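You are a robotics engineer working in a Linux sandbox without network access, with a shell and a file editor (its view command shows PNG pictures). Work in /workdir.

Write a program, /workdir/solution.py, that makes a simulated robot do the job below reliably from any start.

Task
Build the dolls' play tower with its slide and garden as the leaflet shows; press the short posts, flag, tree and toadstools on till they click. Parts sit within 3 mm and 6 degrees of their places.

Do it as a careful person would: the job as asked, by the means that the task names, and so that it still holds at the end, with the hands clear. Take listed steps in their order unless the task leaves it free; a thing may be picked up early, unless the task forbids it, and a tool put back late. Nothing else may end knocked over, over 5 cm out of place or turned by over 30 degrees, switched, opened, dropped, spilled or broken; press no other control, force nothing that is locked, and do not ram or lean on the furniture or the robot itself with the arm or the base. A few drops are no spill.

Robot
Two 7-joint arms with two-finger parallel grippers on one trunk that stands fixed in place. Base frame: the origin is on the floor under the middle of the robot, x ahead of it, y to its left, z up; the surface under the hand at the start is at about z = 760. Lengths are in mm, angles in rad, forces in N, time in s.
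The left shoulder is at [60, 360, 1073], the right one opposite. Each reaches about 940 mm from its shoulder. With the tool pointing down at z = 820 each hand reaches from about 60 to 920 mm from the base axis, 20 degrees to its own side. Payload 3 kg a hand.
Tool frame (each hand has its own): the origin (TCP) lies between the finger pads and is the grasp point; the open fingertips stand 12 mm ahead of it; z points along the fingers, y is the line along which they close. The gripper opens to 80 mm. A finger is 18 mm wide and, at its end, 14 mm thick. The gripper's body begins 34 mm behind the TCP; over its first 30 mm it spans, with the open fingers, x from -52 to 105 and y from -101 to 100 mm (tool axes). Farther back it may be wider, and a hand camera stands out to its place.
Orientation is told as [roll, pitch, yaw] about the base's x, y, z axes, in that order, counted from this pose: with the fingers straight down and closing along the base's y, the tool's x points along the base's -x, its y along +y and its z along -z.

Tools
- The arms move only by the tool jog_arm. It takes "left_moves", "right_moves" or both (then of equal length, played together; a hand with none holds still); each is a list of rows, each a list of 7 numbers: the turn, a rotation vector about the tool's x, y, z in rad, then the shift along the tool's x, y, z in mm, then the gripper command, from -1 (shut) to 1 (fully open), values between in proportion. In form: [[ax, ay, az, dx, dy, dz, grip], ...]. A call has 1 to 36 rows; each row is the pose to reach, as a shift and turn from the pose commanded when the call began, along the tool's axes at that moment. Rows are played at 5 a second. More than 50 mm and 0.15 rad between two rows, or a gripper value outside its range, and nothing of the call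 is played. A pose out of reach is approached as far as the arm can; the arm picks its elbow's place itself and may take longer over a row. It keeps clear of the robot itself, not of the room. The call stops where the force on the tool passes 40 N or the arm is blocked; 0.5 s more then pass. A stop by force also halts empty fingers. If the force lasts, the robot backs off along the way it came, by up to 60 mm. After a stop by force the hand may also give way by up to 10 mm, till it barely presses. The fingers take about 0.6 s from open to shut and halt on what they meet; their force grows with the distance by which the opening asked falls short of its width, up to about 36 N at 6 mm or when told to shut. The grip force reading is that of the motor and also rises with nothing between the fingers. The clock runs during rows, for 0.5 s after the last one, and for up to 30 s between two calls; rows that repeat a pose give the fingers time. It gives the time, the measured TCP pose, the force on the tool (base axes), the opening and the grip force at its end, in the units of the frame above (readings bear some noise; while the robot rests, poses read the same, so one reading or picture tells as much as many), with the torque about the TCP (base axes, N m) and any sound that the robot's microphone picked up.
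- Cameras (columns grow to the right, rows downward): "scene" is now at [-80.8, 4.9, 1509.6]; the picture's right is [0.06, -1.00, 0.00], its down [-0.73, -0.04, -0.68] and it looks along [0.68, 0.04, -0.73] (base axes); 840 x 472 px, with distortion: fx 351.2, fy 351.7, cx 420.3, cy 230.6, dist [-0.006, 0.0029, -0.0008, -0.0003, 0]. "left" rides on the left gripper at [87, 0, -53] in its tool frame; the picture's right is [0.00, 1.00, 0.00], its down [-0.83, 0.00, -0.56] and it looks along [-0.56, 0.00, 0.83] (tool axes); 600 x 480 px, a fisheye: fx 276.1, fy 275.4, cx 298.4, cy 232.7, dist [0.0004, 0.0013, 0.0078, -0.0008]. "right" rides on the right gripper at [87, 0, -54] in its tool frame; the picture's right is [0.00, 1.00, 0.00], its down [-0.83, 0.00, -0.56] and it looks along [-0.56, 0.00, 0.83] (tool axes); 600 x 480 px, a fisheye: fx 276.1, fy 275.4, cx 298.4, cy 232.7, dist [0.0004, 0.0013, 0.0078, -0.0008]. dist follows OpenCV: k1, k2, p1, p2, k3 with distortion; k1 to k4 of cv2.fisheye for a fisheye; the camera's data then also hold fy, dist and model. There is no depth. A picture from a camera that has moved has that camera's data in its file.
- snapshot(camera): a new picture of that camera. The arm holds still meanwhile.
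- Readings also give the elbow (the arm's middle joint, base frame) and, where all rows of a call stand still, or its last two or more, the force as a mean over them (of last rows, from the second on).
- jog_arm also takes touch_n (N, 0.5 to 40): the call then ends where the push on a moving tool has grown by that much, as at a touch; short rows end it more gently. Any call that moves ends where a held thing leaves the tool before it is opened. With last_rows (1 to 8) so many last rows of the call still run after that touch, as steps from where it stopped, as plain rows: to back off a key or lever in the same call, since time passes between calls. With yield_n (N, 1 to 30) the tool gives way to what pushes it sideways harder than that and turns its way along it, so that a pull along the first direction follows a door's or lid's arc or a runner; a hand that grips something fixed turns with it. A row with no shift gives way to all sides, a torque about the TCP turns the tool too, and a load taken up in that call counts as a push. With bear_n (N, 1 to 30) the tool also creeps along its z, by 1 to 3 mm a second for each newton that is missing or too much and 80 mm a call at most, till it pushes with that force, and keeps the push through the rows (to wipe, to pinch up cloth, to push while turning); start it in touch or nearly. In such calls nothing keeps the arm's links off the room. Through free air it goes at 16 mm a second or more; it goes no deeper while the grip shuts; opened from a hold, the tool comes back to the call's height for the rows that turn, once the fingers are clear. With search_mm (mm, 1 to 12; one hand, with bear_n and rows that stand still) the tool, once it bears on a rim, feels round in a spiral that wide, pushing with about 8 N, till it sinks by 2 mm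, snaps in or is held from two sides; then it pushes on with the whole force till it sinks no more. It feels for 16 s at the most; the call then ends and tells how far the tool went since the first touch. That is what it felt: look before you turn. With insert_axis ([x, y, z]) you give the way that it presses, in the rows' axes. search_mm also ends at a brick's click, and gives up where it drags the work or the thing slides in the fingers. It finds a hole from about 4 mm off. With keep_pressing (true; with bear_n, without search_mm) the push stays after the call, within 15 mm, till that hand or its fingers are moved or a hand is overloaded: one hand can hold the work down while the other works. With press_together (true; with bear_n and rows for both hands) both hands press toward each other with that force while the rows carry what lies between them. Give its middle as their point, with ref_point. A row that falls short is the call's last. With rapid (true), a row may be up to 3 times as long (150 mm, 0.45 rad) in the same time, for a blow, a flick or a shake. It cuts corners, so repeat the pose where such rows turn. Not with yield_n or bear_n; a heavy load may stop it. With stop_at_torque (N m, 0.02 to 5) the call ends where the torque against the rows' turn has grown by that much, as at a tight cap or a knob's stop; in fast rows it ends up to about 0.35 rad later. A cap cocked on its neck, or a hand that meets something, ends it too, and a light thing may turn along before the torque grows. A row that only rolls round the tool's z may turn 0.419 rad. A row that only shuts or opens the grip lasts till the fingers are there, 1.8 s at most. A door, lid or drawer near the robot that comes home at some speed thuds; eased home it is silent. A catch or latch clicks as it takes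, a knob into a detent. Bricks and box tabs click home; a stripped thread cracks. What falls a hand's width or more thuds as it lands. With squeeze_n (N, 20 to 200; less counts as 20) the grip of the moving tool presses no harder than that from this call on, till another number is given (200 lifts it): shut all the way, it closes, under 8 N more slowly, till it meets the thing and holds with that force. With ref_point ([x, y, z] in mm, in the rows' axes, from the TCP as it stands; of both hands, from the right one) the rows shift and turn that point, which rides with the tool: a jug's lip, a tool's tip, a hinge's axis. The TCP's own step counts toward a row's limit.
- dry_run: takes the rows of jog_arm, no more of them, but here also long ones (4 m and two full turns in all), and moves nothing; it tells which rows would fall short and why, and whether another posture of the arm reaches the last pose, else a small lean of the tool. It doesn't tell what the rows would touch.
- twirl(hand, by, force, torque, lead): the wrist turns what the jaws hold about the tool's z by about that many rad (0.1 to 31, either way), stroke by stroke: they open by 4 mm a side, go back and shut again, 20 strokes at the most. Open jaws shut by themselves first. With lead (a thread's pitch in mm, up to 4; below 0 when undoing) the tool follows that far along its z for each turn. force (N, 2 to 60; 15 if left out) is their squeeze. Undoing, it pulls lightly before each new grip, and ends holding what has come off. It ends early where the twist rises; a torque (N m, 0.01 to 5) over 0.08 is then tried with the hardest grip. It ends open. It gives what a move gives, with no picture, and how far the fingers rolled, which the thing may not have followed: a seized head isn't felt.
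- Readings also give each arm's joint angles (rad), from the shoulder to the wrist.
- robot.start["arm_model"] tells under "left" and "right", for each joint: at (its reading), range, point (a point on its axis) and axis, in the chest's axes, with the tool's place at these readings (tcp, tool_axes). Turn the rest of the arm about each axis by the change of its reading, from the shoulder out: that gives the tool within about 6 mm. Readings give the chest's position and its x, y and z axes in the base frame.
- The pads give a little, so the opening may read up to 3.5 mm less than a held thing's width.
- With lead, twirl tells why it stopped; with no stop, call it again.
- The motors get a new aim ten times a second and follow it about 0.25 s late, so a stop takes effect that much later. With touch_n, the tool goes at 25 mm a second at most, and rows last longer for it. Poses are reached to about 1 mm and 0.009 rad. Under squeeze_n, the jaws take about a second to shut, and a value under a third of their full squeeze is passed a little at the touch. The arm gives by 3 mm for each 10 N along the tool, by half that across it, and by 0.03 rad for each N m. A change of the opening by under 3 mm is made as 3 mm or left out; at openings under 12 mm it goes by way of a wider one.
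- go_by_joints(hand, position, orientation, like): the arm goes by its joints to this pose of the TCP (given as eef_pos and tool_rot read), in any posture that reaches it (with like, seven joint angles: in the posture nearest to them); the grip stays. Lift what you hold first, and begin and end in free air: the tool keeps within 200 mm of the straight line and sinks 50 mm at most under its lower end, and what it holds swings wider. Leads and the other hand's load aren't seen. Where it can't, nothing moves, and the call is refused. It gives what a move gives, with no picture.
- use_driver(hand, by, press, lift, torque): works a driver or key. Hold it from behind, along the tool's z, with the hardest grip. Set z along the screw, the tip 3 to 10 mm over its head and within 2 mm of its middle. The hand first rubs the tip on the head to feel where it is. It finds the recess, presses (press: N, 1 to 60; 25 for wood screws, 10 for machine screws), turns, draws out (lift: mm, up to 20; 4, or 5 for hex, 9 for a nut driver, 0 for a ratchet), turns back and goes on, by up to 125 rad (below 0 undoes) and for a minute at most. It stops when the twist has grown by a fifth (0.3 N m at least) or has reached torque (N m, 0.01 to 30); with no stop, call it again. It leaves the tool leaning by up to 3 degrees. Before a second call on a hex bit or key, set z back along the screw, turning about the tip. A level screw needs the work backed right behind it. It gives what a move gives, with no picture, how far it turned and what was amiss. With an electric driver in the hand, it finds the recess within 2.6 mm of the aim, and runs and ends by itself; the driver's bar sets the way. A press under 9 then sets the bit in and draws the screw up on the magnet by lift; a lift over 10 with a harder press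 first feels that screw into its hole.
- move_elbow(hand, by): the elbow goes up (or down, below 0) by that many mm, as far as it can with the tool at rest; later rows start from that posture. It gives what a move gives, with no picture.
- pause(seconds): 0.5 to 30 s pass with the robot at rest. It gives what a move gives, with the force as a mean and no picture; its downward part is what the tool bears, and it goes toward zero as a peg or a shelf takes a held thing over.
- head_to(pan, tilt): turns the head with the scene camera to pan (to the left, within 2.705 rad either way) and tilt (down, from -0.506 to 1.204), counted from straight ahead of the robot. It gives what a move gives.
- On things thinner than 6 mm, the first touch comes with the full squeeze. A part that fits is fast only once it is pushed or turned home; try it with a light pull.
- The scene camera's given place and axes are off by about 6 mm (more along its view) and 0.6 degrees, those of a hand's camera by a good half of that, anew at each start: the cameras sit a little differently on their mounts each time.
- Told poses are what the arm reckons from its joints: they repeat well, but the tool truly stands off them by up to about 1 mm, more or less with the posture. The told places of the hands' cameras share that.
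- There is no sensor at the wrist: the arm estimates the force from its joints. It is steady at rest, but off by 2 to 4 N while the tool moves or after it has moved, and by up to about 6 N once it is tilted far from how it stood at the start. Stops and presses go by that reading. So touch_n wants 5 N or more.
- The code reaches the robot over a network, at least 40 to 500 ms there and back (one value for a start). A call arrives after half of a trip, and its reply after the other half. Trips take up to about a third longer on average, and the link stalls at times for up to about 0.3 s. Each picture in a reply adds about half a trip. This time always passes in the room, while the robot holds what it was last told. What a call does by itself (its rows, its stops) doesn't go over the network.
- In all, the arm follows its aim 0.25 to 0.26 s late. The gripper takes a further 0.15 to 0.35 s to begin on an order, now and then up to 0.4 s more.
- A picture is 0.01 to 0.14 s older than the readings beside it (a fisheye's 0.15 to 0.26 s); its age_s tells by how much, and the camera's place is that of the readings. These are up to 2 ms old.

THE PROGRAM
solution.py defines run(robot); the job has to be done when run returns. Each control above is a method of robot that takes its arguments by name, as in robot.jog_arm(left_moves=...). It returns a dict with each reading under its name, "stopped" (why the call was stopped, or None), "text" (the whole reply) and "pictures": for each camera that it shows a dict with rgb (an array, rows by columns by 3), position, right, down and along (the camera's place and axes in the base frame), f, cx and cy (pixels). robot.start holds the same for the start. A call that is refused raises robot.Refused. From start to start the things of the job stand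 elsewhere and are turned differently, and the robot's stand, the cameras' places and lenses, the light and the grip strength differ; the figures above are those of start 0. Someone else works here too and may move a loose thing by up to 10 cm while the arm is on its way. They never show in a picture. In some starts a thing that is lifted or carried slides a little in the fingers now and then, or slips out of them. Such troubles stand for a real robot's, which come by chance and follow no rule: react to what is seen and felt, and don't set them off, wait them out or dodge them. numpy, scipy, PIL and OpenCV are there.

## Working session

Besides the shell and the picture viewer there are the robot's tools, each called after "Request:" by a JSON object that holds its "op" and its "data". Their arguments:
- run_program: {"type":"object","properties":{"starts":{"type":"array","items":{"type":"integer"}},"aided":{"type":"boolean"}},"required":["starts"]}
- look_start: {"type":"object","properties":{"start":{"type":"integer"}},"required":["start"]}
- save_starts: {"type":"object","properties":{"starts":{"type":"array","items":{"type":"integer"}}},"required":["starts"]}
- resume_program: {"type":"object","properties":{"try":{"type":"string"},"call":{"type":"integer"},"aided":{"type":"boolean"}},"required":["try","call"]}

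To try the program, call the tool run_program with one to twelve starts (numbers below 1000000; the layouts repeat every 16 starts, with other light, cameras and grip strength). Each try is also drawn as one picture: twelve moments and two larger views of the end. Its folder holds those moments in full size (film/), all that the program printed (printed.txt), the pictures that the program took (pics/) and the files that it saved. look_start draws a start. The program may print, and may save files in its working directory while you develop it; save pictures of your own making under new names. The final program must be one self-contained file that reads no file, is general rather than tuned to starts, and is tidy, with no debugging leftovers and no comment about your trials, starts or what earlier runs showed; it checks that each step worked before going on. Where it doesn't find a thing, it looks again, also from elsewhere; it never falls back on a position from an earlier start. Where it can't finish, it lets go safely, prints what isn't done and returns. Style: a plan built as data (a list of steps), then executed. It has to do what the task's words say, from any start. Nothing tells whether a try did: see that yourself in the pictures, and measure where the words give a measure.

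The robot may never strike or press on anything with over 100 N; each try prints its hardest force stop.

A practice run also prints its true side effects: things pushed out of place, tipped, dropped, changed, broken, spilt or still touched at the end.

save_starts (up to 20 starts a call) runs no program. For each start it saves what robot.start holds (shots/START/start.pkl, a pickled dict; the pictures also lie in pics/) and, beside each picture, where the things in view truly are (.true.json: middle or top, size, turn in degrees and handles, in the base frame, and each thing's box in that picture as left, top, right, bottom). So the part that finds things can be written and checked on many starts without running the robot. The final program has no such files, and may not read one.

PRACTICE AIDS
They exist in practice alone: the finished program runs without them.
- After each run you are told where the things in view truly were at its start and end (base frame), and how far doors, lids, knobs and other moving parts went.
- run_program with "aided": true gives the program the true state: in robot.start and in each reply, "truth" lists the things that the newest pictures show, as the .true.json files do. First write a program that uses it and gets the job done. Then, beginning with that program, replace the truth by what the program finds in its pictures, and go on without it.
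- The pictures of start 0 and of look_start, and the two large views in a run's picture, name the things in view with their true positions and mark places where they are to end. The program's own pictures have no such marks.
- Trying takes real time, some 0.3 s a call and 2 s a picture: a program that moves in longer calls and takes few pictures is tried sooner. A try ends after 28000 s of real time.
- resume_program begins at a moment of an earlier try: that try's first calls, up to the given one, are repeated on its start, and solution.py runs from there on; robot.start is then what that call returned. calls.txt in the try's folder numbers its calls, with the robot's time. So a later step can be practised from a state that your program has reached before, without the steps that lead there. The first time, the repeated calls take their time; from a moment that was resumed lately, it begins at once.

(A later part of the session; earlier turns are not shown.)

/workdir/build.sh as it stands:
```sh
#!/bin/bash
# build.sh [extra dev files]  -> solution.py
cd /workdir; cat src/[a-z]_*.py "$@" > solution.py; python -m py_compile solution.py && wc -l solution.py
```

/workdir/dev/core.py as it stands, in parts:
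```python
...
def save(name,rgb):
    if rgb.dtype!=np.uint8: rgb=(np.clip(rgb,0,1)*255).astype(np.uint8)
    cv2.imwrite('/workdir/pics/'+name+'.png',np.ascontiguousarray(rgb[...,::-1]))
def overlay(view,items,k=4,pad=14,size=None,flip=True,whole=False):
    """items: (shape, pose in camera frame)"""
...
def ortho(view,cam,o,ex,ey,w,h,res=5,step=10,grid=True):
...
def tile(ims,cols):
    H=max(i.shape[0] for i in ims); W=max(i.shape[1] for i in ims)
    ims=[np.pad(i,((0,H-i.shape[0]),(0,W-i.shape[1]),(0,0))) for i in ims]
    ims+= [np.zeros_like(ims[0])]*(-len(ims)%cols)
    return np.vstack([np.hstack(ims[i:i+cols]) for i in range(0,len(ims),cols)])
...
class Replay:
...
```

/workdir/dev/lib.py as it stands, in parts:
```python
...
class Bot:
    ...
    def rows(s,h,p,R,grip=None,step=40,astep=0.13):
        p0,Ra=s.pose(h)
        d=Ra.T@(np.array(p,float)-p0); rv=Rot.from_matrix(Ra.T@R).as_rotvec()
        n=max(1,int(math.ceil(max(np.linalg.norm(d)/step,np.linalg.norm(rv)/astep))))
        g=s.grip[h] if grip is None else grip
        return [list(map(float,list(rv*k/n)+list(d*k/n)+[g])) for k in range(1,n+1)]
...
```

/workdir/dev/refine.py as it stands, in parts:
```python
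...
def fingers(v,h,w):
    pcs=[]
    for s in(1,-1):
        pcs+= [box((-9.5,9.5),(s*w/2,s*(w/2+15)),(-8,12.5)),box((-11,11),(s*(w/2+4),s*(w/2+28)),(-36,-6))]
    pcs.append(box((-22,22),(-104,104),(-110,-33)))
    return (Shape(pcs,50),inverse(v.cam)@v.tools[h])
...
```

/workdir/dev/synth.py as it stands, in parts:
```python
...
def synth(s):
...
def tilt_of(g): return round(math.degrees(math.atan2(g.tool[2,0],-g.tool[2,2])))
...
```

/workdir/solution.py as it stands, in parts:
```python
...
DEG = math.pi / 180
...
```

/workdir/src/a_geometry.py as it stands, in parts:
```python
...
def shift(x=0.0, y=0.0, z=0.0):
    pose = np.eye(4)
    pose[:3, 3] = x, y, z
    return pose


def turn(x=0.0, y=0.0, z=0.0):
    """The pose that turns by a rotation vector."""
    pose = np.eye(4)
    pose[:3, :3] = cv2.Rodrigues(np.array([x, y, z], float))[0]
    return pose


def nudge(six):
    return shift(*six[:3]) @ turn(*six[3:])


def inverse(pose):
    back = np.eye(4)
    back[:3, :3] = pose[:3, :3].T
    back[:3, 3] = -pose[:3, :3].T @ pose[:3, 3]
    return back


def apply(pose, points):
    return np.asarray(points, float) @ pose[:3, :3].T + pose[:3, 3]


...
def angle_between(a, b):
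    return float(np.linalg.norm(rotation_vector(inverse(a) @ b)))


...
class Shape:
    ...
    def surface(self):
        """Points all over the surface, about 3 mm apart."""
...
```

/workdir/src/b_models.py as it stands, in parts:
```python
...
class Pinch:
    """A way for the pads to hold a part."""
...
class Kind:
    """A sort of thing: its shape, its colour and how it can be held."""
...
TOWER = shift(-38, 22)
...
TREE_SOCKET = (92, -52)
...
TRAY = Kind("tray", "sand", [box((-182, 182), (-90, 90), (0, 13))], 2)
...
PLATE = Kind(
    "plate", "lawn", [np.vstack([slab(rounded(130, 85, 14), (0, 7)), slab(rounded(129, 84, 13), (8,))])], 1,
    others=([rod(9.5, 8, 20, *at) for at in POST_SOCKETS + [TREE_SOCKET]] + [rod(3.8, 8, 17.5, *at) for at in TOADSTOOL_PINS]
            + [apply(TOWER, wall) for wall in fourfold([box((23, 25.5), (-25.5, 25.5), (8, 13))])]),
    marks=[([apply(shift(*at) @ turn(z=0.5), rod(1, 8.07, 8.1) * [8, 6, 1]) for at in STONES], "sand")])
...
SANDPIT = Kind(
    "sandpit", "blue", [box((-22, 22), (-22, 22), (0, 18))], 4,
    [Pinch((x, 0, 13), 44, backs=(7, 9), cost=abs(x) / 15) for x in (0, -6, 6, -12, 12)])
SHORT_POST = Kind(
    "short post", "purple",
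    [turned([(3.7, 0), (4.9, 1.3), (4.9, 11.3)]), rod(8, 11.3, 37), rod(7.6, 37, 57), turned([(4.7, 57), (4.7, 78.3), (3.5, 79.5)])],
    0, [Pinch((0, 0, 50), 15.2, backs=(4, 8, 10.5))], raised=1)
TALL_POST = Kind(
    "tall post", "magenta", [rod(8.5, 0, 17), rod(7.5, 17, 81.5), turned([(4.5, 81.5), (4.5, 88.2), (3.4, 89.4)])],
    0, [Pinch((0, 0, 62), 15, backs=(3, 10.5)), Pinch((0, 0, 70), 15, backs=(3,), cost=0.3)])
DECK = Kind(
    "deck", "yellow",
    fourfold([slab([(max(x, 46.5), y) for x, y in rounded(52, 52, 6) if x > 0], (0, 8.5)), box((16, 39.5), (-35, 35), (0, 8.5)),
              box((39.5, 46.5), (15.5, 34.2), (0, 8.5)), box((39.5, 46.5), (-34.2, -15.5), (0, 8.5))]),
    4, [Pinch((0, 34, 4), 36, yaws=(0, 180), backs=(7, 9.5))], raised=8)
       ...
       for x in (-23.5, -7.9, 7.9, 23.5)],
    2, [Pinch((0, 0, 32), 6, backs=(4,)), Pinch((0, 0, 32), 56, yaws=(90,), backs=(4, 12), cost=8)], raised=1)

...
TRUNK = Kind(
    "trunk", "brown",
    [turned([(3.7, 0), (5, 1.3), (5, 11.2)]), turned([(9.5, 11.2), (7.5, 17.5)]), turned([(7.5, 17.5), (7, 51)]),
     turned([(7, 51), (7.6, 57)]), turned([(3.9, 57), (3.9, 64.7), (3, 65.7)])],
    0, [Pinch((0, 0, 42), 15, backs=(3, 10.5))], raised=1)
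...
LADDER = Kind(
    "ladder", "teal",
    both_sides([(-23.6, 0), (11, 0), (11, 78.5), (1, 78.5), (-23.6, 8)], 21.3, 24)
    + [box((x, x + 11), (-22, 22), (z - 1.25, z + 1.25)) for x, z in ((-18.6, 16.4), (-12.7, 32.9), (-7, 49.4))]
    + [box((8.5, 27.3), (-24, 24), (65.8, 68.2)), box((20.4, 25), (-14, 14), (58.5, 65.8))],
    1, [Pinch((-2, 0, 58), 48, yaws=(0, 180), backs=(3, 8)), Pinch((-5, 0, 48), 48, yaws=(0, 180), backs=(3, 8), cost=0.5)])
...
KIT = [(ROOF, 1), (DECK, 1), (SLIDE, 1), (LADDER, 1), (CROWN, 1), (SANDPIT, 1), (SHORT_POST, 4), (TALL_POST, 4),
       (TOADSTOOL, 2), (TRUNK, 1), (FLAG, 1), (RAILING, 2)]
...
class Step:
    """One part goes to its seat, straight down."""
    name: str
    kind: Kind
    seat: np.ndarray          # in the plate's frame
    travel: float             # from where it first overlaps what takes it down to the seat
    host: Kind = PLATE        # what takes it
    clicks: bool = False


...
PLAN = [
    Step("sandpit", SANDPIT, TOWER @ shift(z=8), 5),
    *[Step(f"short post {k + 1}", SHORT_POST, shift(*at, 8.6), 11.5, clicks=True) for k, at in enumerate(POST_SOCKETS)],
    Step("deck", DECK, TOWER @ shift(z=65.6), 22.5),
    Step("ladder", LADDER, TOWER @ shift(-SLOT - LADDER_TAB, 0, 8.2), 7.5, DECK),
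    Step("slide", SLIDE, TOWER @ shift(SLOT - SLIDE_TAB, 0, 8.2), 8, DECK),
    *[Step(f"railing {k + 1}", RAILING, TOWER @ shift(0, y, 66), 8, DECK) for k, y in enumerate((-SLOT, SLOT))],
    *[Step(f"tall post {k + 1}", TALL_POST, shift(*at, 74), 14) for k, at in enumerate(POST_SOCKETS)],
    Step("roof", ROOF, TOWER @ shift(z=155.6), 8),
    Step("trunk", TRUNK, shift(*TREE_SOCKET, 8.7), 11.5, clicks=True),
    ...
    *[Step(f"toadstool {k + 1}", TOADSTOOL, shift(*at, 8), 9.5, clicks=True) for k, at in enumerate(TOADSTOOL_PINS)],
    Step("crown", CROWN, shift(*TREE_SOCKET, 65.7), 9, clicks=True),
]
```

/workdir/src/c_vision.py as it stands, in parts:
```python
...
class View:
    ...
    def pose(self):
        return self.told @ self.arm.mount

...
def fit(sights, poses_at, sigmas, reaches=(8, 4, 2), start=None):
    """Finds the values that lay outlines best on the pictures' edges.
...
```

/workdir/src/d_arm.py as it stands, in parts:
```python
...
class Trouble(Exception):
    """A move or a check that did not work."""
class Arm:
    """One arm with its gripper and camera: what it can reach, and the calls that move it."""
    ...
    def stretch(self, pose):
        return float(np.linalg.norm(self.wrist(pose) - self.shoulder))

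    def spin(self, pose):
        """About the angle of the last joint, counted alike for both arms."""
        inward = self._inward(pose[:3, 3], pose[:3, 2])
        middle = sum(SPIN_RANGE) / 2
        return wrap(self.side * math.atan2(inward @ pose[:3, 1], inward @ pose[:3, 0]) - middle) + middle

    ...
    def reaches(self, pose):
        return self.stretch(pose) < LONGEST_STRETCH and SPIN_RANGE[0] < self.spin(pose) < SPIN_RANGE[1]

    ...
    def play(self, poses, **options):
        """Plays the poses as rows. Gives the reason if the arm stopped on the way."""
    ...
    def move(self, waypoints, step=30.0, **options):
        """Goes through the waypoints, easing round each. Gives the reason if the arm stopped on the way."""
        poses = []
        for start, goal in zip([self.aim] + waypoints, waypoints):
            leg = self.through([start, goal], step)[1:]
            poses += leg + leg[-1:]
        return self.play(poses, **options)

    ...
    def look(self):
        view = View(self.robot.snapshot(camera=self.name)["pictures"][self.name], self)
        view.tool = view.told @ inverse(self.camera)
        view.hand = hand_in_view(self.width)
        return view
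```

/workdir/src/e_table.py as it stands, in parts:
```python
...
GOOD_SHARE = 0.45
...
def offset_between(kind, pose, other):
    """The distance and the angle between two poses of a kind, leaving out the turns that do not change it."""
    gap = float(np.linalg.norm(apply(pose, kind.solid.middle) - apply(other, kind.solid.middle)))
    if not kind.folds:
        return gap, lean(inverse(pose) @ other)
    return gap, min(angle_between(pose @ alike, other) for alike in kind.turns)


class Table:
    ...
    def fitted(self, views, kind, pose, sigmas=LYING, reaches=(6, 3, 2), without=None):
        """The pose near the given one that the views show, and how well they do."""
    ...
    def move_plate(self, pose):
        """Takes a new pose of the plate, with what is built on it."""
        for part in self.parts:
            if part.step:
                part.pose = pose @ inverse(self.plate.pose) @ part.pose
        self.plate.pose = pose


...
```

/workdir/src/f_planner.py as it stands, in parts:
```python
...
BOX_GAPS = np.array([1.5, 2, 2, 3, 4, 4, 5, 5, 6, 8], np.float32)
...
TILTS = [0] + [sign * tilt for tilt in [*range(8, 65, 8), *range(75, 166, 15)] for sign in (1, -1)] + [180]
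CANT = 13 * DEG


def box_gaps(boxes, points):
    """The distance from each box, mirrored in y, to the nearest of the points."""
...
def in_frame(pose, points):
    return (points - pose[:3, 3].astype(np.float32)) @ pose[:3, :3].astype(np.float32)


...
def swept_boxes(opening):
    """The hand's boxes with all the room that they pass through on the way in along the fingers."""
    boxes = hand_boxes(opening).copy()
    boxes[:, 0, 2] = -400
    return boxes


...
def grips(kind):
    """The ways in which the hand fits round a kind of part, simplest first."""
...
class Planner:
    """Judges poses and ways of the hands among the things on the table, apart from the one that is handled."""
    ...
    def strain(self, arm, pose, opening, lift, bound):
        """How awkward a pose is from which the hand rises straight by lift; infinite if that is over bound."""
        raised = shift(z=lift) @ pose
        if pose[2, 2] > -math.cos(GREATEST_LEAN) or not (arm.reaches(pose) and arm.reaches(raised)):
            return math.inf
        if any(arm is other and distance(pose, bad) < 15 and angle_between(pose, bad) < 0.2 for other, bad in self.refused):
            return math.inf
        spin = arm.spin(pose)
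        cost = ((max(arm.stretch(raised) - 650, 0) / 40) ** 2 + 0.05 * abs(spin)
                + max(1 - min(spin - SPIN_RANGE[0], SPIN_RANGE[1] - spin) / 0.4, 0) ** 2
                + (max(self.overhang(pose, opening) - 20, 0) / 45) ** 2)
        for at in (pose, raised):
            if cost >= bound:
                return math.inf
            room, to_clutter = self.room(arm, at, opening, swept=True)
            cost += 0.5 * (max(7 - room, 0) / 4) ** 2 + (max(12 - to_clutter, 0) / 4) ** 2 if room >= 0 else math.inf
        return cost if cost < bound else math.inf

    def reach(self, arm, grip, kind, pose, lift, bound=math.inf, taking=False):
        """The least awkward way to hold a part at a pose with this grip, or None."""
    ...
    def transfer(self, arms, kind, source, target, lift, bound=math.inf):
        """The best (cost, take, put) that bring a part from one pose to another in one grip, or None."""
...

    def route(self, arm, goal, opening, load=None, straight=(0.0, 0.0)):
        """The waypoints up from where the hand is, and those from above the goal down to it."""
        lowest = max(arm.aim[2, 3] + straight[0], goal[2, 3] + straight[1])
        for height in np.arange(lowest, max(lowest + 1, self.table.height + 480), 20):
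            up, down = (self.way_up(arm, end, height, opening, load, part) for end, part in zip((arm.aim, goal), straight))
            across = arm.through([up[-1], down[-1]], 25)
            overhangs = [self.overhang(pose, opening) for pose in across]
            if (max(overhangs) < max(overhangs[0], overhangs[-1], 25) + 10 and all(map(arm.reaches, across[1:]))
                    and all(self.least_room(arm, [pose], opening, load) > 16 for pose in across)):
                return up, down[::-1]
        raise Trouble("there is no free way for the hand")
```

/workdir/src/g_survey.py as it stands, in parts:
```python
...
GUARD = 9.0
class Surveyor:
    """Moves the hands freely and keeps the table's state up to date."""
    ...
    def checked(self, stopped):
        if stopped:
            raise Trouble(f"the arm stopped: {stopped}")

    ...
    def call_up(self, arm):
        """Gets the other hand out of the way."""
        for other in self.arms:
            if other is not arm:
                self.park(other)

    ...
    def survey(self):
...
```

```bash
cd /workdir/dev; cat > t8.py <<'EOF'
from synth import *
def why(s,name):
    T,arms=synth(s)
    for st in PLAN:
        c=[p for p in T.parts if p.kind is st.kind and not p.step]
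        if st.name.startswith(name):
            for p in c:
              pl=Planner(T,p)
              for st2 in [x for x in PLAN if x.kind is st.kind]:
                r=pl.transfer(arms,p.kind,p.pose,T.plate.pose@st2.seat,st.travel+8)
                print(s,st2.name,p.pose[:2,3],(T.plate.pose@st2.seat)[:2,3],r and (round(r[0],1),r[1].arm.name,tilt_of(r[1].grip)))
                if not r:
                  for arm in arms:
                    print('   ',arm.name,'take',sorted({tilt_of(g) for g in grips(p.kind) if pl.reach(arm,g,p.kind,p.pose,15)}),'put',sorted({tilt_of(g) for g in grips(p.kind) if pl.reach(arm,g,p.kind,T.plate.pose@st2.seat,15)}))
            return
        p=c[0]; p.step=st; p.pose=T.plate.pose@st.seat
for s in (3,4,10,14,15): why(s,'railing')
why(8,'ladder')
T,arms=synth(8); p=[p for p in T.parts if p.kind is LADDER][0]; tg=T.plate.pose@PLAN[6].seat
for g in grips(LADDER)[:14]:
    print(tilt_of(g),round(g.cost,1),[(round(a.stretch(x@g.tool)),round(a.spin(x@g.tool)/DEG)) for a in arms for x in(p.pose,tg)])
EOF
python t8.py
```

```text
3 railing 1 [709. 171.] [662.74 -12.73] None
    left take [] put [-56, -48, -40, -32, -24, -16, -8, 0, 8, 16, 24, 32, 40, 48, 56]
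    right take [] put [-56, -48, -40, -32, -24, -16, -8, 0, 8, 16, 24, 32, 40, 48]
3 railing 2 [709. 171.] [697.72  65.84] None
    left take [] put [-56, -48, -40, -32, -24, -16, -8, 0, 8, 16, 24, 32, 40, 48, 56]
    right take [] put [-56, -48, -40, -32, -24, -16, -8, 0, 8, 16, 24, 32, 40, 48]
3 railing 1 [847. 171.] [662.74 -12.73] (1.8, 'left', 24)
3 railing 2 [847. 171.] [697.72  65.84] (1.7, 'left', 24)
4 railing 1 [688. 124.] [609. -22.] None
    left take [] put [-56, -48, -40, -32, -24, -16, -8, 0, 8, 16, 24, 32, 40, 48, 56]
    right take [] put [-56, -48, -40, -32, -24, -16, -8, 0, 8, 16, 24, 32, 40, 48, 56]
4 railing 2 [688. 124.] [695. -22.] None
    left take [] put [-56, -48, -40, -32, -24, -16, -8, 0, 8, 16, 24, 32, 40, 48, 56]
    right take [] put [-48, -40, -32, -24, -16, -8, 0, 8, 16, 24, 32, 40, 48, 56]
4 railing 1 [826. 124.] [609. -22.] (2.4, 'left', 16)
4 railing 2 [826. 124.] [695. -22.] (4.7, 'left', -8)
10 railing 1 [638. 224.] [578.67  86.36] None
    left take [] put [-56, -48, -40, -32, -24, -16, -8, 0, 8, 16, 24, 32, 40, 48, 56]
    right take [] put [-56, -48, -40, -32, -24, -16, -8, 0, 8, 16, 24, 32, 40, 48, 56]
10 railing 2 [638. 224.] [664.65  84.86] None
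    left take [] put [-56, -48, -40, -32, -24, -16, -8, 0, 8, 16, 24, 32, 40, 48, 56]
    right take [] put [-48, -40, -32, -24, -16, -8, 0, 8, 16, 24, 32, 40, 48, 56]
10 railing 1 [776. 224.] [578.67  86.36] (1.7, 'left', 0)
10 railing 2 [776. 224.] [664.65  84.86] (3.6, 'left', 0)
14 railing 1 [738. 224.] [649.69  72.24] None
    left take [] put [-56, -48, -40, -32, -24, -16, -8, 0, 8, 16, 24, 32, 40, 48, 56]
    right take [] put [-56, -48, -40, -32, -24, -16, -8, 0, 8, 16, 24, 32, 40, 48, 56]
14 railing 2 [738. 224.] [735.63  75.25] None
    left take [] put [-56, -48, -40, -32, -24, -16, -8, 0, 8, 16, 24, 32, 40, 48, 56]
    right take [] put [-48, -40, -32, -24, -16, -8, 8, 16, 24, 32, 40, 48, 56]
14 railing 1 [876. 224.] [649.69  72.24] (3.0, 'left', 24)
14 railing 2 [876. 224.] [735.63  75.25] (5.5, 'left', 16)
15 railing 1 [688. 124.] [604.02 -24.95] None
    left take [] put [-56, -48, -40, -32, -24, -16, -8, 0, 8, 16, 24, 32, 40, 48, 56]
    right take [] put [-56, -48, -40, -32, -24, -16, -8, 0, 8, 16, 24, 32, 40, 48, 56]
15 railing 2 [688. 124.] [689.9  -29.45] None
    left take [] put [-56, -48, -40, -32, -24, -16, -8, 0, 8, 16, 24, 32, 40, 48, 56]
    right take [] put [-48, -40, -32, -24, -16, -8, 0, 8, 16, 24, 32, 40, 48, 56]
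15 railing 1 [826. 124.] [604.02 -24.95] (2.4, 'left', 16)
15 railing 2 [826. 124.] [689.9  -29.45] (4.7, 'left', -8)
8 ladder [773.13 -99.2 ] [799.41  59.6 ] None
    left take [48] put [-16, -8, 8, 16]
    right take [-48, -40, -32, -24, -16, -8, 0, 8, 16, 32, 40, 48, 56] put []
0 0.0 [(760, -61), (713, -161), (673, 114), (765, -148)]
0 0.0 [(760, 119), (713, 19), (673, -66), (765, 32)]
8 0.1 [(775, -60), (687, -160), (663, 112), (742, -146)]
-8 0.1 [(747, -64), (741, -162), (686, 116), (790, -148)]
8 0.1 [(747, 116), (741, 18), (686, -64), (790, 32)]
-8 0.1 [(775, 120), (687, 20), (663, -68), (742, 34)]
16 0.4 [(790, -58), (664, -158), (653, 108), (721, -144)]
-16 0.4 [(736, -67), (770, -162), (700, 118), (816, -149)]
16 0.4 [(736, 113), (770, 18), (700, -62), (816, 31)]
-16 0.4 [(790, 122), (664, 22), (653, -72), (721, 36)]
0 0.5 [(760, -62), (716, -161), (675, 114), (768, -148)]
0 0.5 [(760, 118), (716, 19), (675, -66), (768, 32)]
0 0.6 [(760, -61), (713, -161), (673, 114), (765, -148)]
0 0.6 [(760, 119), (713, 19), (673, -66), (765, 32)]
```

```bash
cd /workdir/dev; cat > t9.py <<'EOF'
from synth import *
def why(s,name):
    T,arms=synth(s)
    for st in PLAN:
        c=[p for p in T.parts if p.kind is st.kind and not p.step]
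        if st.name.startswith(name):
            p=c[0]; pl=Planner(T,p); rows=[]
            for g in grips(p.kind):
                for al in p.kind.turns:
                    tool=p.pose@al@g.tool
                    if not arms[0].reaches(tool) or abs(tilt_of(g))>56: continue
                    gaps=[(box_gaps(swept_boxes(g.opening),in_frame(tool,apply(q.pose,q.kind.solid.surface).astype(np.float32)))-BOX_GAPS,q) for q in T.parts if q is not p]
                    b,q=min(gaps,key=lambda x:x[0].min())
                    rows.append((round(float(b.min()),1),int(b.argmin()),q.kind.name,(q.pose[:2,3]-p.pose[:2,3]).round(),g.pinch.width,tilt_of(g),round(g.cost,1)))
            rows.sort(key=lambda r:-r[0]); print(s,rows[:2],[r for r in rows if r[5]==0][:6]); return
        p=c[0]; p.step=st; p.pose=T.plate.pose@st.seat
for s in (3,4,10,14,15): why(s,'railing')
EOF
python t9.py
```

```text
3 [(-1.7, 3, 'deck', array([ -29., -144.]), 6, 24, 0.9), (-2.1, 3, 'deck', array([ -29., -144.]), 6, 0, 0.0)] [(-2.1, 3, 'deck', array([ -29., -144.]), 6, 0, 0.0), (-3.0, 3, 'tall post', array([-88.,  -2.]), 56, 0, 8.0), (-3.0, 3, 'tall post', array([-88.,  -2.]), 56, 0, 8.6), (-5.0, 6, 'tall post', array([-88.,  -2.]), 6, 0, 0.0)]
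4 [(-3.0, 3, 'short post', array([   4., -106.]), 6, 0, 0.0), (-3.0, 3, 'deck', array([ -36., -146.]), 6, 8, 0.1)] [(-3.0, 3, 'short post', array([   4., -106.]), 6, 0, 0.0), (-3.0, 3, 'tall post', array([-88.,  -2.]), 56, 0, 8.0), (-3.0, 3, 'tall post', array([-88.,  -2.]), 56, 0, 8.6), (-5.0, 6, 'tall post', array([-88.,  -2.]), 6, 0, 0.0)]
10 [(-3.0, 3, 'short post', array([ 24., -99.]), 6, 0, 0.0), (-3.0, 3, 'deck', array([ -16., -138.]), 6, 8, 0.1)] [(-3.0, 3, 'short post', array([ 24., -99.]), 6, 0, 0.0), (-3.0, 3, 'tall post', array([-88.,  -2.]), 56, 0, 8.0), (-3.0, 3, 'tall post', array([-88.,  -2.]), 56, 0, 8.6), (-3.0, 3, 'tall post', array([-88.,  -2.]), 56, 0, 8.6), (-4.7, 6, 'ladder', array([-15., -73.]), 56, 0, 8.0), (-5.0, 6, 'tall post', array([-88.,  -2.]), 6, 0, 0.0)]
14 [(-0.9, 3, 'deck', array([ -45., -150.]), 6, 24, 0.9), (-2.0, 3, 'deck', array([ -45., -150.]), 6, 16, 0.4)] [(-2.1, 3, 'deck', array([ -45., -150.]), 6, 0, 0.0), (-3.0, 3, 'tall post', array([-88.,  -2.]), 56, 0, 8.0), (-3.0, 3, 'tall post', array([-88.,  -2.]), 56, 0, 8.6), (-3.0, 3, 'tall post', array([-88.,  -2.]), 56, 0, 8.6), (-5.0, 6, 'tall post', array([-88.,  -2.]), 6, 0, 0.0), (-5.0, 6, 'short post', array([  -7., -109.]), 56, 0, 8.0)]
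15 [(-1.6, 3, 'deck', array([ -41., -151.]), 6, 32, 1.6), (-2.7, 3, 'deck', array([ -41., -151.]), 6, 24, 0.9)] [(-3.0, 3, 'ladder', array([-38., -86.]), 6, 0, 0.0), (-3.0, 3, 'tall post', array([-88.,  -2.]), 56, 0, 8.0), (-3.0, 3, 'tall post', array([-88.,  -2.]), 56, 0, 8.6), (-5.0, 6, 'tall post', array([-88.,  -2.]), 6, 0, 0.0)]
```

```bash
cd /workdir && python - <<'EOF'
p='src/b_models.py'; s=open(p).read()
s=s.replace("""    2, [Pinch((0, 0, 32), 6, backs=(4,)), Pinch((0, 0, 32), 56, yaws=(90,), backs=(4, 12), cost=8)], raised=1)""",
"""    2, [Pinch((x, 0, 33), 6, backs=(3, 8, 11), cost=abs(x) / 20) for x in (0, -21, 21)]
    + [Pinch((0, 0, 32), 56, yaws=(90,), backs=(4, 12), cost=8)], raised=1)""")
s=s.replace("""    host: Kind = PLATE        # what takes it
""","""    host: Kind = None         # the parts that take it, if not the plate
""")
s=s.replace('''Step("deck", DECK, TOWER @ shift(z=65.6), 22.5)''','''Step("deck", DECK, TOWER @ shift(z=65.6), 22.5, SHORT_POST)''')
s=s.replace('''shift(*at, 74), 14)''','''shift(*at, 74), 14, SHORT_POST)''')
s=s.replace('''shift(z=155.6), 8)''','''shift(z=155.6), 8, TALL_POST)''')
s=s.replace('''shift(*TREE_SOCKET, 65.7), 9, clicks=True)''','''shift(*TREE_SOCKET, 65.7), 9, TRUNK, clicks=True)''')
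open(p,'w').write(s)
p='src/f_planner.py'; s=open(p).read()
s=s.replace("""CANT = 13 * DEG
""","""CANT = 13 * DEG
# How far back along its fingers the hand stops to look before it takes a part and after it has let go.
STAND_OFF = shift(z=-45)
""")
s=s.replace("""not (arm.reaches(pose) and arm.reaches(raised)):""","""not all(map(arm.reaches, (pose, raised, pose @ STAND_OFF))):""")
s=s.replace("""    def route(self, arm, goal, opening, load=None, straight=(0.0, 0.0)):
        \"\"\"The waypoints up from where the hand is, and those from above the goal down to it.\"\"\"
        lowest = max(arm.aim[2, 3] + straight[0], goal[2, 3] + straight[1])
""","""    def route(self, arm, goal, opening, load=None, straight=(0.0, 0.0), over=0.0):
        \"\"\"The waypoints up from where the hand is, and those from over the goal down to it.\"\"\"
        lowest = max(arm.aim[2, 3] + straight[0], goal[2, 3] + straight[1] + over)
""")
open(p,'w').write(s)
EOF
cd dev; (python synth.py 3 4 10 > /tmp/s0.txt &  python synth.py 14 15 6 > /tmp/s1.txt; wait); cat /tmp/s0.txt /tmp/s1.txt | grep -E "start|rail|NONE"
```

```text
start 3 [706.  -9.] -24
 railing 1    l c  1.5 tilt   0 g 0.6 | c 0.7 spin -164 str 591 room  2.9, 22 ov 16 | c 0.2 spin    8 str 621 room 19.4, 22 ov 39 0.1s
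 railing 2    l c  1.4 tilt -16 g 0.4 | c 0.9 spin   16 str 675 room  9.5, 22 ov 54 | c 0.1 spin    1 str 561 room 12.3, 22 ov 31 0.0s
start 4 [630. -60.] -90
 railing 1    l c  2.4 tilt  16 g 0.4 | c 1.9 spin -160 str 668 room  9.5, 22 ov 77 | c 0.0 spin  -52 str 617 room 12.3, 22 ov  2 0.4s
 railing 2    l c  6.5 tilt -16 g 2.1 | c 2.5 spin -161 str 663 room  0.6, 22 ov 64 | c 2.0 spin  -66 str 616 room  9.3, 22 ov 83 0.4s
start 10 [599.  48.] -91
 railing 1    l c  1.7 tilt   0 g 0.0 | c 1.6 spin   11 str 644 room  9.5, 22 ov 77 | c 0.1 spin  -63 str 498 room 14.4, 22 ov  6 0.6s
  railing 2 NONE 0.6s
start 14 [672.  35.] -88
 railing 1    l c  2.8 tilt   8 g 1.8 | c 1.0 spin   11 str 656 room  5.5, 22 ov 64 | c 0.1 spin  -58 str 594 room  8.7, 22 ov -0 0.3s
 railing 2    l c  4.8 tilt -24 g 0.9 | c 1.9 spin   12 str 673 room 10.2, 22 ov 77 | c 2.0 spin  -74 str 615 room 11.5, 22 ov 83 0.2s
start 15 [623. -64.] -93
 railing 1    l c  2.4 tilt  16 g 0.4 | c 1.9 spin -160 str 669 room  9.5, 22 ov 77 | c 0.0 spin  -55 str 612 room 12.3, 22 ov  2 0.2s
 railing 2    l c  4.6 tilt   0 g 1.6 | c 0.9 spin -160 str 606 room  2.7, 22 ov 39 | c 2.0 spin  -63 str 643 room  9.7, 22 ov 83 0.4s
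start 6 [613.  36.] -91
 railing 1    l c  1.9 tilt  -8 g 0.1 | c 1.7 spin   10 str 666 room  9.2, 22 ov 77 | c 0.1 spin  -66 str 504 room 13.2, 22 ov  7 0.2s
 railing 2    l c  4.8 tilt  16 g 1.5 | c 1.3 spin   11 str 636 room  4.6, 22 ov 68 | c 2.0 spin  -61 str 630 room  7.7, 22 ov 83 0.3s
```

```bash
cd /workdir && cat > src/h_hands.py <<'EOF'
# ---------------------------------------------------------------------------
# Taking a part and setting it down
# ---------------------------------------------------------------------------

IN_HAND = (1.5, 0.4, 0.5, 0.01, 0.03, 0.03)
SLIPPED = (6, 0.6, 6, 0.02, 0.25, 0.05)
CLICK_FORCE = 29.0


@dataclass
class Hold:
    """A part between the fingers."""
    arm: Arm
    part: Thing
    grip: Grip
    inside: np.ndarray        # the part's pose in the tool's frame

    @property
    def pose(self):
        return self.arm.pose @ self.inside

    @property
    def load(self):
        return apply(self.inside, self.part.kind.solid.surface[::3])


def aligned(kind, pose, like):
    """Of the poses in which the kind looks the same as at pose, the one that is turned most nearly as like is."""
    if kind.folds:
        return min((pose @ alike for alike in kind.turns), key=lambda option: angle_between(option, like))
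    between = inverse(pose) @ like
    return pose @ turn(z=math.atan2(between[1, 0] - between[0, 1], between[0, 0] + between[1, 1]))


class Handler(Surveyor):
    """Picks and places parts under the eye of the hand's camera."""

    hold = None

    def follow(self, views, thing):
        """Refits a thing that lies about where it was. Gives False if the views show that it is not there."""
        pose, result = self.table.fitted(views, thing.kind, thing.pose, reaches=(10, 5, 3, 2), without=thing)
        if result.share > GOOD_SHARE and result.matched > 25:
            if thing is self.table.plate:
                self.table.move_plate(pose)
            thing.pose = pose
            return True
        return result.sought < 40

    def lower(self, arm, waypoints, step=20.0):
        """Moves near things, stopping at the first touch."""
        self.checked(arm.move(waypoints, step, touch_n=GUARD))

    def pick(self, part, take):
        arm, grip = take.arm, take.grip
        relative = inverse(part.pose) @ take.tool
        self.call_up(arm)
        arm.opening = grip.opening
        up, down = Planner(self.table).route(arm, take.tool @ STAND_OFF, grip.opening, over=70)
        self.checked(arm.move(up + down[:1], 38))
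        views = [arm.look()]
        if not self.follow(views, part):
            raise Trouble("the part is not where it was")
        self.lower(arm, down[1:-1] + [take.tool @ STAND_OFF])
        views.append(arm.look())
        before = part.pose
        if not self.follow(views, part):
            raise Trouble("the part is not where it was")
        part.pose = aligned(part.kind, part.pose, before)
        tool = part.pose @ relative
        self.lower(arm, [tool @ shift(z=-35), tool], 8)
        arm.grip(0)
        if abs(arm.width + 0.5 - grip.pinch.width) > 3:
            raise Trouble(f"the fingers shut to {arm.width:.1f} mm")
        inside = inverse(arm.pose) @ part.pose
        expected = inverse(grip.tool) @ inverse(take.part) @ before
        inside[:3, :3] = expected[:3, :3]
        inside[1, 3] = expected[1, 3]
        part.pose = take.part
        self.hold = Hold(arm, part, grip, inside @ inverse(before) @ take.part)

    def inspect_hold(self, view):
        """Measures how the part sits between the fingers."""
        hold, kind = self.hold, self.hold.part.kind
        sights = [(view, shape, colour, [(view.hand, inverse(view.pose) @ view.tool)]) for shape, colour in kind.looks]
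        pivot = shift(*apply(hold.inside, hold.grip.pinch.point))
        fits = []
        for sigmas, reaches in ((IN_HAND, (6, 3, 2)), (SLIPPED, (24, 12, 6, 3, 2))):
            def inside(values):
                return pivot @ nudge(values) @ inverse(pivot) @ hold.inside

            result = fit(sights, lambda values: [inverse(view.pose) @ view.tool @ inside(values)] * len(sights), sigmas, reaches)
            fits.append((result, inside(result.values)))
        trace("hold", [(r.values.round(3), round(r.share, 2), round(r.matched)) for r, _ in fits])
        result, pose = fits[0] if fits[0][0].matched > 0.85 * fits[1][0].matched else fits[1]
        if result.share < GOOD_SHARE:
            raise Trouble("the part is not seen between the fingers")
        hold.inside = pose
        hold.part.pose = view.tool @ pose

    def find_seat(self, views, step):
        """Where the step's part has to go, as the plate and the parts that take it show in the views."""
        table = self.table
        if not self.follow(views, table.plate):
            raise Trouble("the plate is not where it was")
        seat = table.plate.pose @ step.seat
        hosts = [part for part in table.parts if part.step and part.kind is step.host]
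        if not hosts:
            return seat
        sights, poses = [], []
        for host in hosts:
            nominal = aligned(host.kind, table.plate.pose @ host.step.seat, host.pose)
            found = table.sights(views, host.kind, nominal, host)
            sights += found
            poses += [inverse(seat) @ nominal] * len(found)

        def poses_at(values):
            return [inverse(sight[0].pose) @ seat @ nudge(values) @ pose for sight, pose in zip(sights, poses)]

        result = fit(sights, poses_at, (1.5, 1.5, 0.3, 0.002, 0.002, 0.02), (6, 3, 2))
        trace("host", result.values.round(3), round(result.share, 2), round(result.matched))
        return seat @ nudge(result.values)

    def steered(self, seat, height):
        """The pose to ask for so that the held part stands at a height over the seat."""
        arm, hold = self.hold.arm, self.hold
        goal = shift(z=height) @ aligned(hold.part.kind, seat, hold.pose)
        return goal @ inverse(hold.inside)

    def place(self, step, put):
        hold, table = self.hold, self.table
        arm, part = hold.arm, hold.part
        planner = Planner(table, part)
        up, down = planner.route(arm, put.tool, hold.grip.pinch.width, hold.load, (15, step.travel + 12), 35)
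        self.lower(arm, up[:1], 8)
        self.checked(arm.move(up[1:] + down[:1], 30))
        views = []
        for height in (None, step.travel + 14, step.travel + 4):
            if height:
                self.lower(arm, [self.steered(seat, height)] * 2, 12)
            views = views[-1:] + [arm.look()]
            self.inspect_hold(views[-1])
            seat = self.find_seat(views, step)
            trace("off", (inverse(seat) @ hold.pose)[:3, 3].round(2), round(offset_between(part.kind, seat, hold.pose)[1] / DEG, 1))
        bias = arm.aim[:3, 3] - arm.pose[:3, 3]
        goal = shift(*bias[:2]) @ self.steered(seat, -2.5)
        stopped = arm.move([shift(z=step.travel + 4) @ goal, goal], 1.5, touch_n=6)
        trace("touch", stopped, (inverse(seat) @ hold.pose)[:3, 3].round(2), arm.force)
        if step.clicks:
            arm.play([arm.aim] * 12, bear_n=CLICK_FORCE, insert_axis=[float(v) for v in -arm.aim[2, :3]])
            trace("press", arm.reply["text"][-300:], (inverse(seat) @ hold.pose)[:3, 3].round(2), arm.force)
        part.pose, part.step = aligned(part.kind, seat, hold.pose), step
        arm.grip(hold.grip.opening)
        self.hold = None
        self.lower(arm, [arm.aim @ STAND_OFF])
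        view = arm.look()
        self.follow([view], table.plate)
        pose, result = table.fitted([view], part.kind, part.pose, (0.7, 0.7, 5, 0.02, 0.02, 0.05), (16, 8, 4, 2), part)
        trace("placed", result.values.round(3), round(result.share, 2), round(result.matched))

EOF
cat > src/i_builder.py <<'EOF'
class Builder(Handler):
    def choose(self, step):
        best = None
        for part in self.table.parts:
            if part.kind is step.kind and not part.step:
                found = Planner(self.table, part).transfer(self.arms, part.kind, part.pose, self.table.plate.pose @ step.seat,
                                                           step.travel + 14, best[0] if best else math.inf)
                best = (*found, part) if found else best
        if not best:
            raise Trouble("no hand can bring the part to its place")
        return best[1:]

    def carry_out(self, step):
        take, put, part = self.choose(step)
        trace("==", step.name, take.arm.name, round(math.acos(-take.tool[2, 2]) / DEG), take.grip.pinch.point)
        self.pick(part, take)
        self.place(step, put)


def run(robot):
    builder = Builder(robot)
    builder.survey()
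    for step in PLAN:
        builder.carry_out(step)
EOF
cat > dev/rec.py <<'EOF'
# dev only: records replies for replay, saves the state at each step for resuming
import pickle as _pk, traceback as _tb, time as _tm, os as _os, json as _js
np.set_printoptions(precision=2,suppress=True,linewidth=200)
_R=[None]
def trace(*a): print(f'[{_R[0].base+len(_R[0].log)}]' if _R[0] else '',*a)
class _Rec:
    def __init__(s,r): s._r=r; s.start=r.start; s.Refused=r.Refused; s.log=[]; s.base=0
    def __getattr__(s,name):
        f=getattr(s._r,name)
        def call(**kw):
            try: rep=f(**kw)
            except s.Refused as e:
                s.log.append((name,kw,('refused',str(e)))); trace('REFUSED',name,e); raise
            d=dict(rep)
            if d.get('pictures'): d['pictures']={c:{**p,'rgb':cv2.imencode('.jpg',np.asarray(p['rgb']),[1,98,cv2.IMWRITE_JPEG_SAMPLING_FACTOR,cv2.IMWRITE_JPEG_SAMPLING_FACTOR_444])[1]} for c,p in d['pictures'].items()}
            s.log.append((name,kw,d)); return rep
        return call
_KINDS={k.name:k for k in [k for k,_ in KIT]+[TRAY,PLATE]}
class _P(_pk.Pickler):
    def persistent_id(s,o):
        if isinstance(o,Kind): return ('kind',o.name)
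        if isinstance(o,Step) and any(o is x for x in PLAN): return ('step',o.name)
        if isinstance(o,_Rec): return ('robot',0)
        if isinstance(o,type) and globals().get(o.__name__) is o and o.__module__==Kind.__module__: return ('cls',o.__name__)
class _U(_pk.Unpickler):
    def persistent_load(s,p):
        return {'kind':lambda n:_KINDS[n],'step':lambda n:[x for x in PLAN if x.name==n][0],'robot':lambda n:_R[0],'cls':lambda n:globals()[n]}[p[0]](p[1])
_run=run; _carry=Builder.carry_out
_CFG=_js.load(open('/workdir/dev/cfg.json'))
class _Stop(BaseException): pass
def _saving(self,step,*a):
    n=_R[0].base+len(_R[0].log)
    if step.name==_CFG.get('until'): raise _Stop()
    with open(f'state_{n}.pkl','wb') as f: _P(f).dump(self.__dict__)
    trace('state',step.name); return _carry(self,step,*a)
Builder.carry_out=_saving
def run(robot):
    r=_R[0]=_Rec(robot); t=_tm.time()
    try:
        if robot.start.get('clock',1)>0.5 and _CFG.get('state'):
            r.base=int(_CFG['state'].split('state_')[1].split('.')[0])
            def init(self,robot):
                self.__dict__.update(_U(open(_CFG['state'],'rb')).load())
            Builder.__init__=init; Builder.survey=lambda self:None
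            def skipping(self,step,*a):
                if not any(p.step is step for p in self.table.parts): return _saving(self,step,*a)
            Builder.carry_out=skipping
        _run(r)
    except _Stop: pass
    except Exception: print(_tb.format_exc())
    finally:
        _pk.dump((robot.start,r.log),open('rec.pkl','wb')); print('calls',len(r.log),'real s',round(_tm.time()-t),'cpu s',round(_tm.process_time()))
EOF
echo '{"until":"ladder"}' > dev/cfg.json; ./build.sh dev/rec.py
```

```text
1560 solution.py
```

Request:
{"op": "run_program", "data": {"starts": [0]}}

```text
start 0: the program ran to its end; ended at 133 s after 49 calls; force stops 0; side effects: none; picture: runs/009_start0/film.png
truly, at the start (base frame, mm): tower lawn plate middle [542.0, 108.0, 770.0], turned -3.0 degrees; toy sandpit middle [704.0, -189.0, 773.0], turned -91.0 degrees; tall post middle [550.0, 404.0, 808.0], turned -90.0 degrees; tall post middle [550.0, 360.0, 808.0], turned -90.0 degrees; tall post middle [550.0, 316.0, 808.0], turned -90.0 degrees; tall post middle [550.0, 272.0, 808.0], turned -90.0 degrees; tower deck middle [638.0, 368.0, 776.0], turned -90.0 degrees; slide chute middle [796.0, -147.0, 804.0], turned -91.0 degrees; toy ladder middle [707.0, -99.0, 804.0], turned 89.0 degrees; toy railing middle [638.0, 274.0, 787.0], turned 0.0 degrees; toy railing middle [776.0, 274.0, 787.0], turned 0.0 degrees; tower roof middle [776.0, 366.0, 794.0], turned -90.0 degrees; short post middle [505.0, 404.0, 804.0], turned -90.0 degrees; short post middle [505.0, 360.0, 804.0], turned -90.0 degrees; short post middle [505.0, 316.0, 804.0], turned -90.0 degrees; short post middle [505.0, 272.0, 804.0], turned -90.0 degrees
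truly, at the end (base frame, mm): tower lawn plate middle [542.0, 108.0, 770.0], turned -3.0 degrees; toy sandpit middle [704.0, -189.0, 773.0], turned -91.0 degrees; tall post middle [550.0, 404.0, 808.0], turned -90.0 degrees; tall post middle [550.0, 360.0, 808.0], turned -90.0 degrees; tall post middle [550.0, 316.0, 808.0], turned -90.0 degrees; tall post middle [550.0, 272.0, 808.0], turned -90.0 degrees; tower deck middle [638.0, 368.0, 776.0], turned -90.0 degrees; slide chute middle [796.0, -147.0, 804.0], turned -91.0 degrees; toy ladder middle [707.0, -99.0, 804.0], turned 89.0 degrees; toy railing middle [638.0, 274.0, 787.0], turned 0.0 degrees; toy railing middle [776.0, 274.0, 787.0], turned 0.0 degrees; tower roof middle [776.0, 366.0, 794.0], turned -90.0 degrees; short post middle [505.0, 404.0, 804.0], turned -90.0 degrees; short post middle [505.0, 360.0, 804.0], turned -90.0 degrees; short post middle [505.0, 316.0, 804.0], turned -90.0 degrees; short post middle [505.0, 272.0, 804.0], turned -90.0 degrees
left camera: off by [0.7 2.3 1.4] mm, 91% of the plate's outline fits
right camera: off by [ 2.5 -2.6 -1.5] mm, 91% of the plate's outline fits
[46] state sandpit
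[46] == sandpit right 40 (12, 0, 13)
Traceback (most recent call last):
  File "solution.py", line 1556, in run
    _run(r)
    ~~~~^^^
  File "solution.py", line 1508, in run
    builder.carry_out(step)
    ~~~~~~~~~~~~~~~~~^^^^^^
  File "solution.py", line 1543, in _saving
    trace('state',step.name); return _carry(self,step,*a)
                                     ~~~~~~^^^^^^^^^^^^^^
  File "solution.py", line 1500, in carry_out
    self.pick(part, take)
    ~~~~~~~~~^^^^^^^^^^^^
  File "solution.py", line 1388, in pick
    self.lower(arm, down[1:-1] + [take.tool @ STAND_OFF])
    ~~~~~~~~~~^^^^^^^^^^^^^^^^^^^^^^^^^^^^^^^^^^^^^^^^^^^
  File "solution.py", line 1376, in lower
    self.checked(arm.move(waypoints, step, touch_n=GUARD))
    ~~~~~~~~~~~~^^^^^^^^^^^^^^^^^^^^^^^^^^^^^^^^^^^^^^^^^^
  File "solution.py", line 1235, in checked
    raise Trouble(f"the arm stopped: {stopped}")
<run_path>.Trouble: the arm stopped: stopped in row 9 (right hand): the force on the tool changed by as much as was asked; the commanded pose now lies on the row's line, as far along as the tool got

calls 49 real s 123 cpu s 24
```

```bash
cd /workdir && tail -5 runs/009_start0/calls.txt | cut -c1-400; ls runs/009_start0 runs/009_start0/pics | tail -32 | tr '\n' ' '; python - <<'EOF'
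import pickle
s,l=pickle.load(open('runs/009_start0/rec.pkl','rb'))
for n,k,r in l[-3:]:
    print(n,{a:(len(b) if isinstance(b,list) else b) for a,b in k.items()},r['text'][:900])
EOF
```

```text
45 98.4 s jog_arm
46 98.7 s snapshot
47 125.6 s jog_arm
48 125.9 s snapshot
49 133.3 s jog_arm
022_left.json 022_left.png 025_left.json 025_left.png 027_left.json 027_left.png 030_left.json 030_left.png 032_left.json 032_left.png 037_right.json 037_right.png 039_right.json 039_right.png 042_right.json 042_right.png 044_right.json 044_right.png 047_right.json 047_right.png 050_right.json 050_right.png 053_right.json 053_right.png 055_right.json 055_right.png 058_right.json 058_right.png 060_right.json 060_right.png 063_right.json 063_right.png jog_arm {'right_moves': 24} clock: 125.6
left_eef_pos: [380.0, 519.0, 1098.4]
left_tool_rot: [0.002, -0.002, 0.464]
left_ft_force: [0.2, 1.5, -0.5]
left_wrist_torque: [-0.16, 0.12, 0.05]
left_width: 80.0
left_grip_force: 0.0
left_joint angles: [-0.384, -0.625, -0.068, 2.59, -0.045, 1.173, 0.042]
left_elbow: [-50.9, 321.1, 1377.9]
right_eef_pos: [695.2, -437.0, 1061.0]
right_tool_rot: [-0.002, 0.696, -1.614]
right_ft_force: [-2.4, -1.5, -1.9]
right_wrist_torque: [0.48, 0.05, -0.08]
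right_width: 54.9
right_grip_force: 0.1
right_joint angles: [-0.225, 0.396, -0.099, 1.611, 0.712, 1.415, 1.077]
right_elbow: [251.0, -411.9, 1332.9]
right joints allow a turn about the tool's z of: [1.047, -4.887]
chest position: [0.0, -0.1, 1073.0]
chest axes: [[1.0, -0.0001, 0.0], [0.0001, 1.0, 0.0], [0.0, 0.0, 1.0]]
head pan, tilt: [0.058, 0.826]
snapshot {'camera': 'right'} taken
jog_arm {'right_moves': 17, 'touch_n': 9.0} clock: 133.3
left_eef_pos: [379.9, 519.0, 1098.5]
left_tool_rot: [0.002, -0.002, 0.464]
left_ft_force: [1.4, 0.8, 0.2]
left_wrist_torque: [-0.16, 0.16, 0.04]
left_width: 80.0
left_grip_force: 0.1
left_joint angles: [-0.384, -0.625, -0.068, 2.59, -0.045, 1.173, 0.042]
left_elbow: [-50.9, 321.1, 1377.9]
right_eef_pos: [699.0, -341.4, 946.3]
right_tool_rot: [-0.007, 0.693, -1.614]
right_ft_force: [-0.2, 0.2, -2.9]
right_wrist_torque: [0.21, 0.29, 0.01]
right_width: 54.9
right_grip_force: 0.0
right_joint angles: [-0.112, 0.475, -0.026, 1.789, 0.798, 1.121, 1.026]
right_elbow: [276.1, -386.0, 1316.0]
right joints allow a turn about the tool's z of: [1.047, -5.76]
chest position: [-0.1, -0.2, 1073.0]
chest axes: [[1.0, 0.0, 0.0001], [0.0, 1.0, 0.0001], [-0.0001, -0.0001, 1.0]]
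head pan, tilt: [0.058, 0.826]
stopped in row 9 (right hand): the force on the tool changed by as much as was asked; t
```

```bash
cd /workdir && ls runs/009_start0/film; python - <<'EOF'
import cv2,glob
f=sorted(glob.glob('runs/009_start0/film/*'))
a=cv2.imread(f[-1]); print(a.shape,f[-3:])
b=cv2.imread('runs/009_start0/pics/063_right.png')[::-1,::-1]
import numpy as np
a=cv2.resize(a,(int(a.shape[1]*480/a.shape[0]),480))
cv2.imwrite('pics/v.png',np.hstack([a,b]))
EOF
```

```text
00_0s.png
01_12s.png
02_22s.png
03_32s.png
04_42s.png
05_55s.png
06_61s.png
07_75s.png
08_80s.png
09_96s.png
10_126s.png
11_133s.png
(400, 640, 3) ['runs/009_start0/film/09_96s.png', 'runs/009_start0/film/10_126s.png', 'runs/009_start0/film/11_133s.png']
```

View /workdir/pics/v.png

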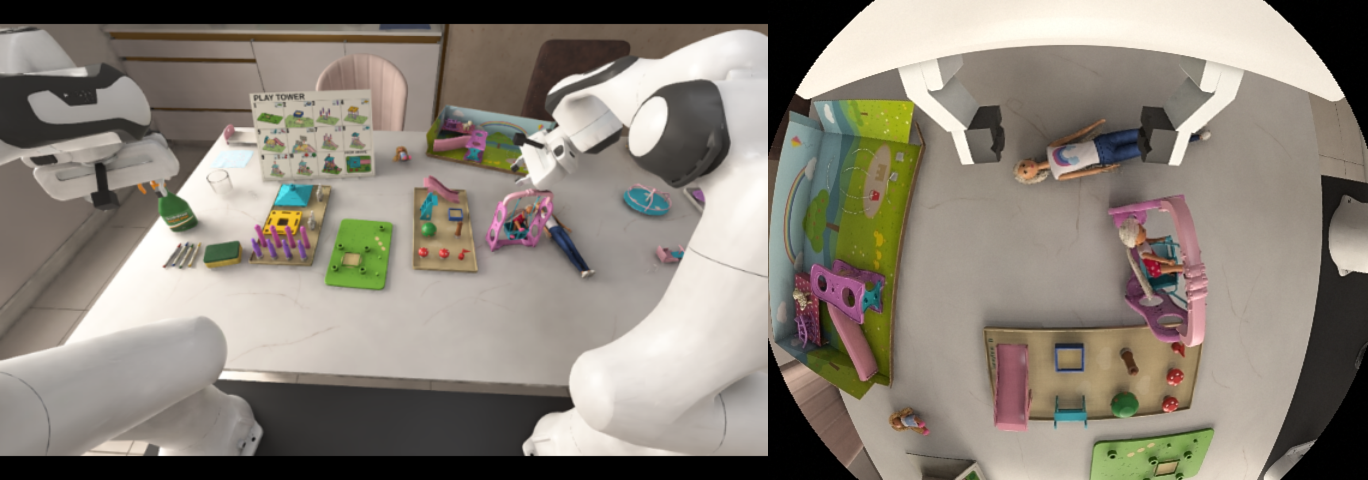

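```bash
cd /workdir/dev && cat > t10.py <<'EOF'
from core import *
R=Replay('008_start5'); views=[]
_l=Arm.look
def look(self):
    v=_l(self); views.append(v); return v
Arm.look=look
S=Surveyor(R); S.survey(); T=S.table
p=[p for p in T.parts if p.kind is SANDPIT][0]
ims=[]
for v in views[-4:]:
    M=inverse(v.pose)@p.pose
    im=overlay(v,[(SANDPIT.solid,M)],size=(330,330),pad=6)
    ims.append(im)
    print(inverse(M)[:3,3])
pickle.dump(None,open('/tmp/x','wb'))
o=[ortho(v,v.pose,apply(p.pose,(0,0,z)),p.pose[:3,0],p.pose[:3,1],66,66,5) for z in (18,) for v in views[-4:]]
save('v',tile(ims+o,4))
EOF
python t10.py
```

```text
left camera: off by [-2.  -0.9 -2.2] mm, 87% of the plate's outline fits
right camera: off by [-1.7  1.1 -0.6] mm, 94% of the plate's outline fits
[-227.63   76.18  271.03]
[-173.81  -51.82  341.03]
[-80.63 -43.95 340.64]
[-61.34  66.42 270.94]
```

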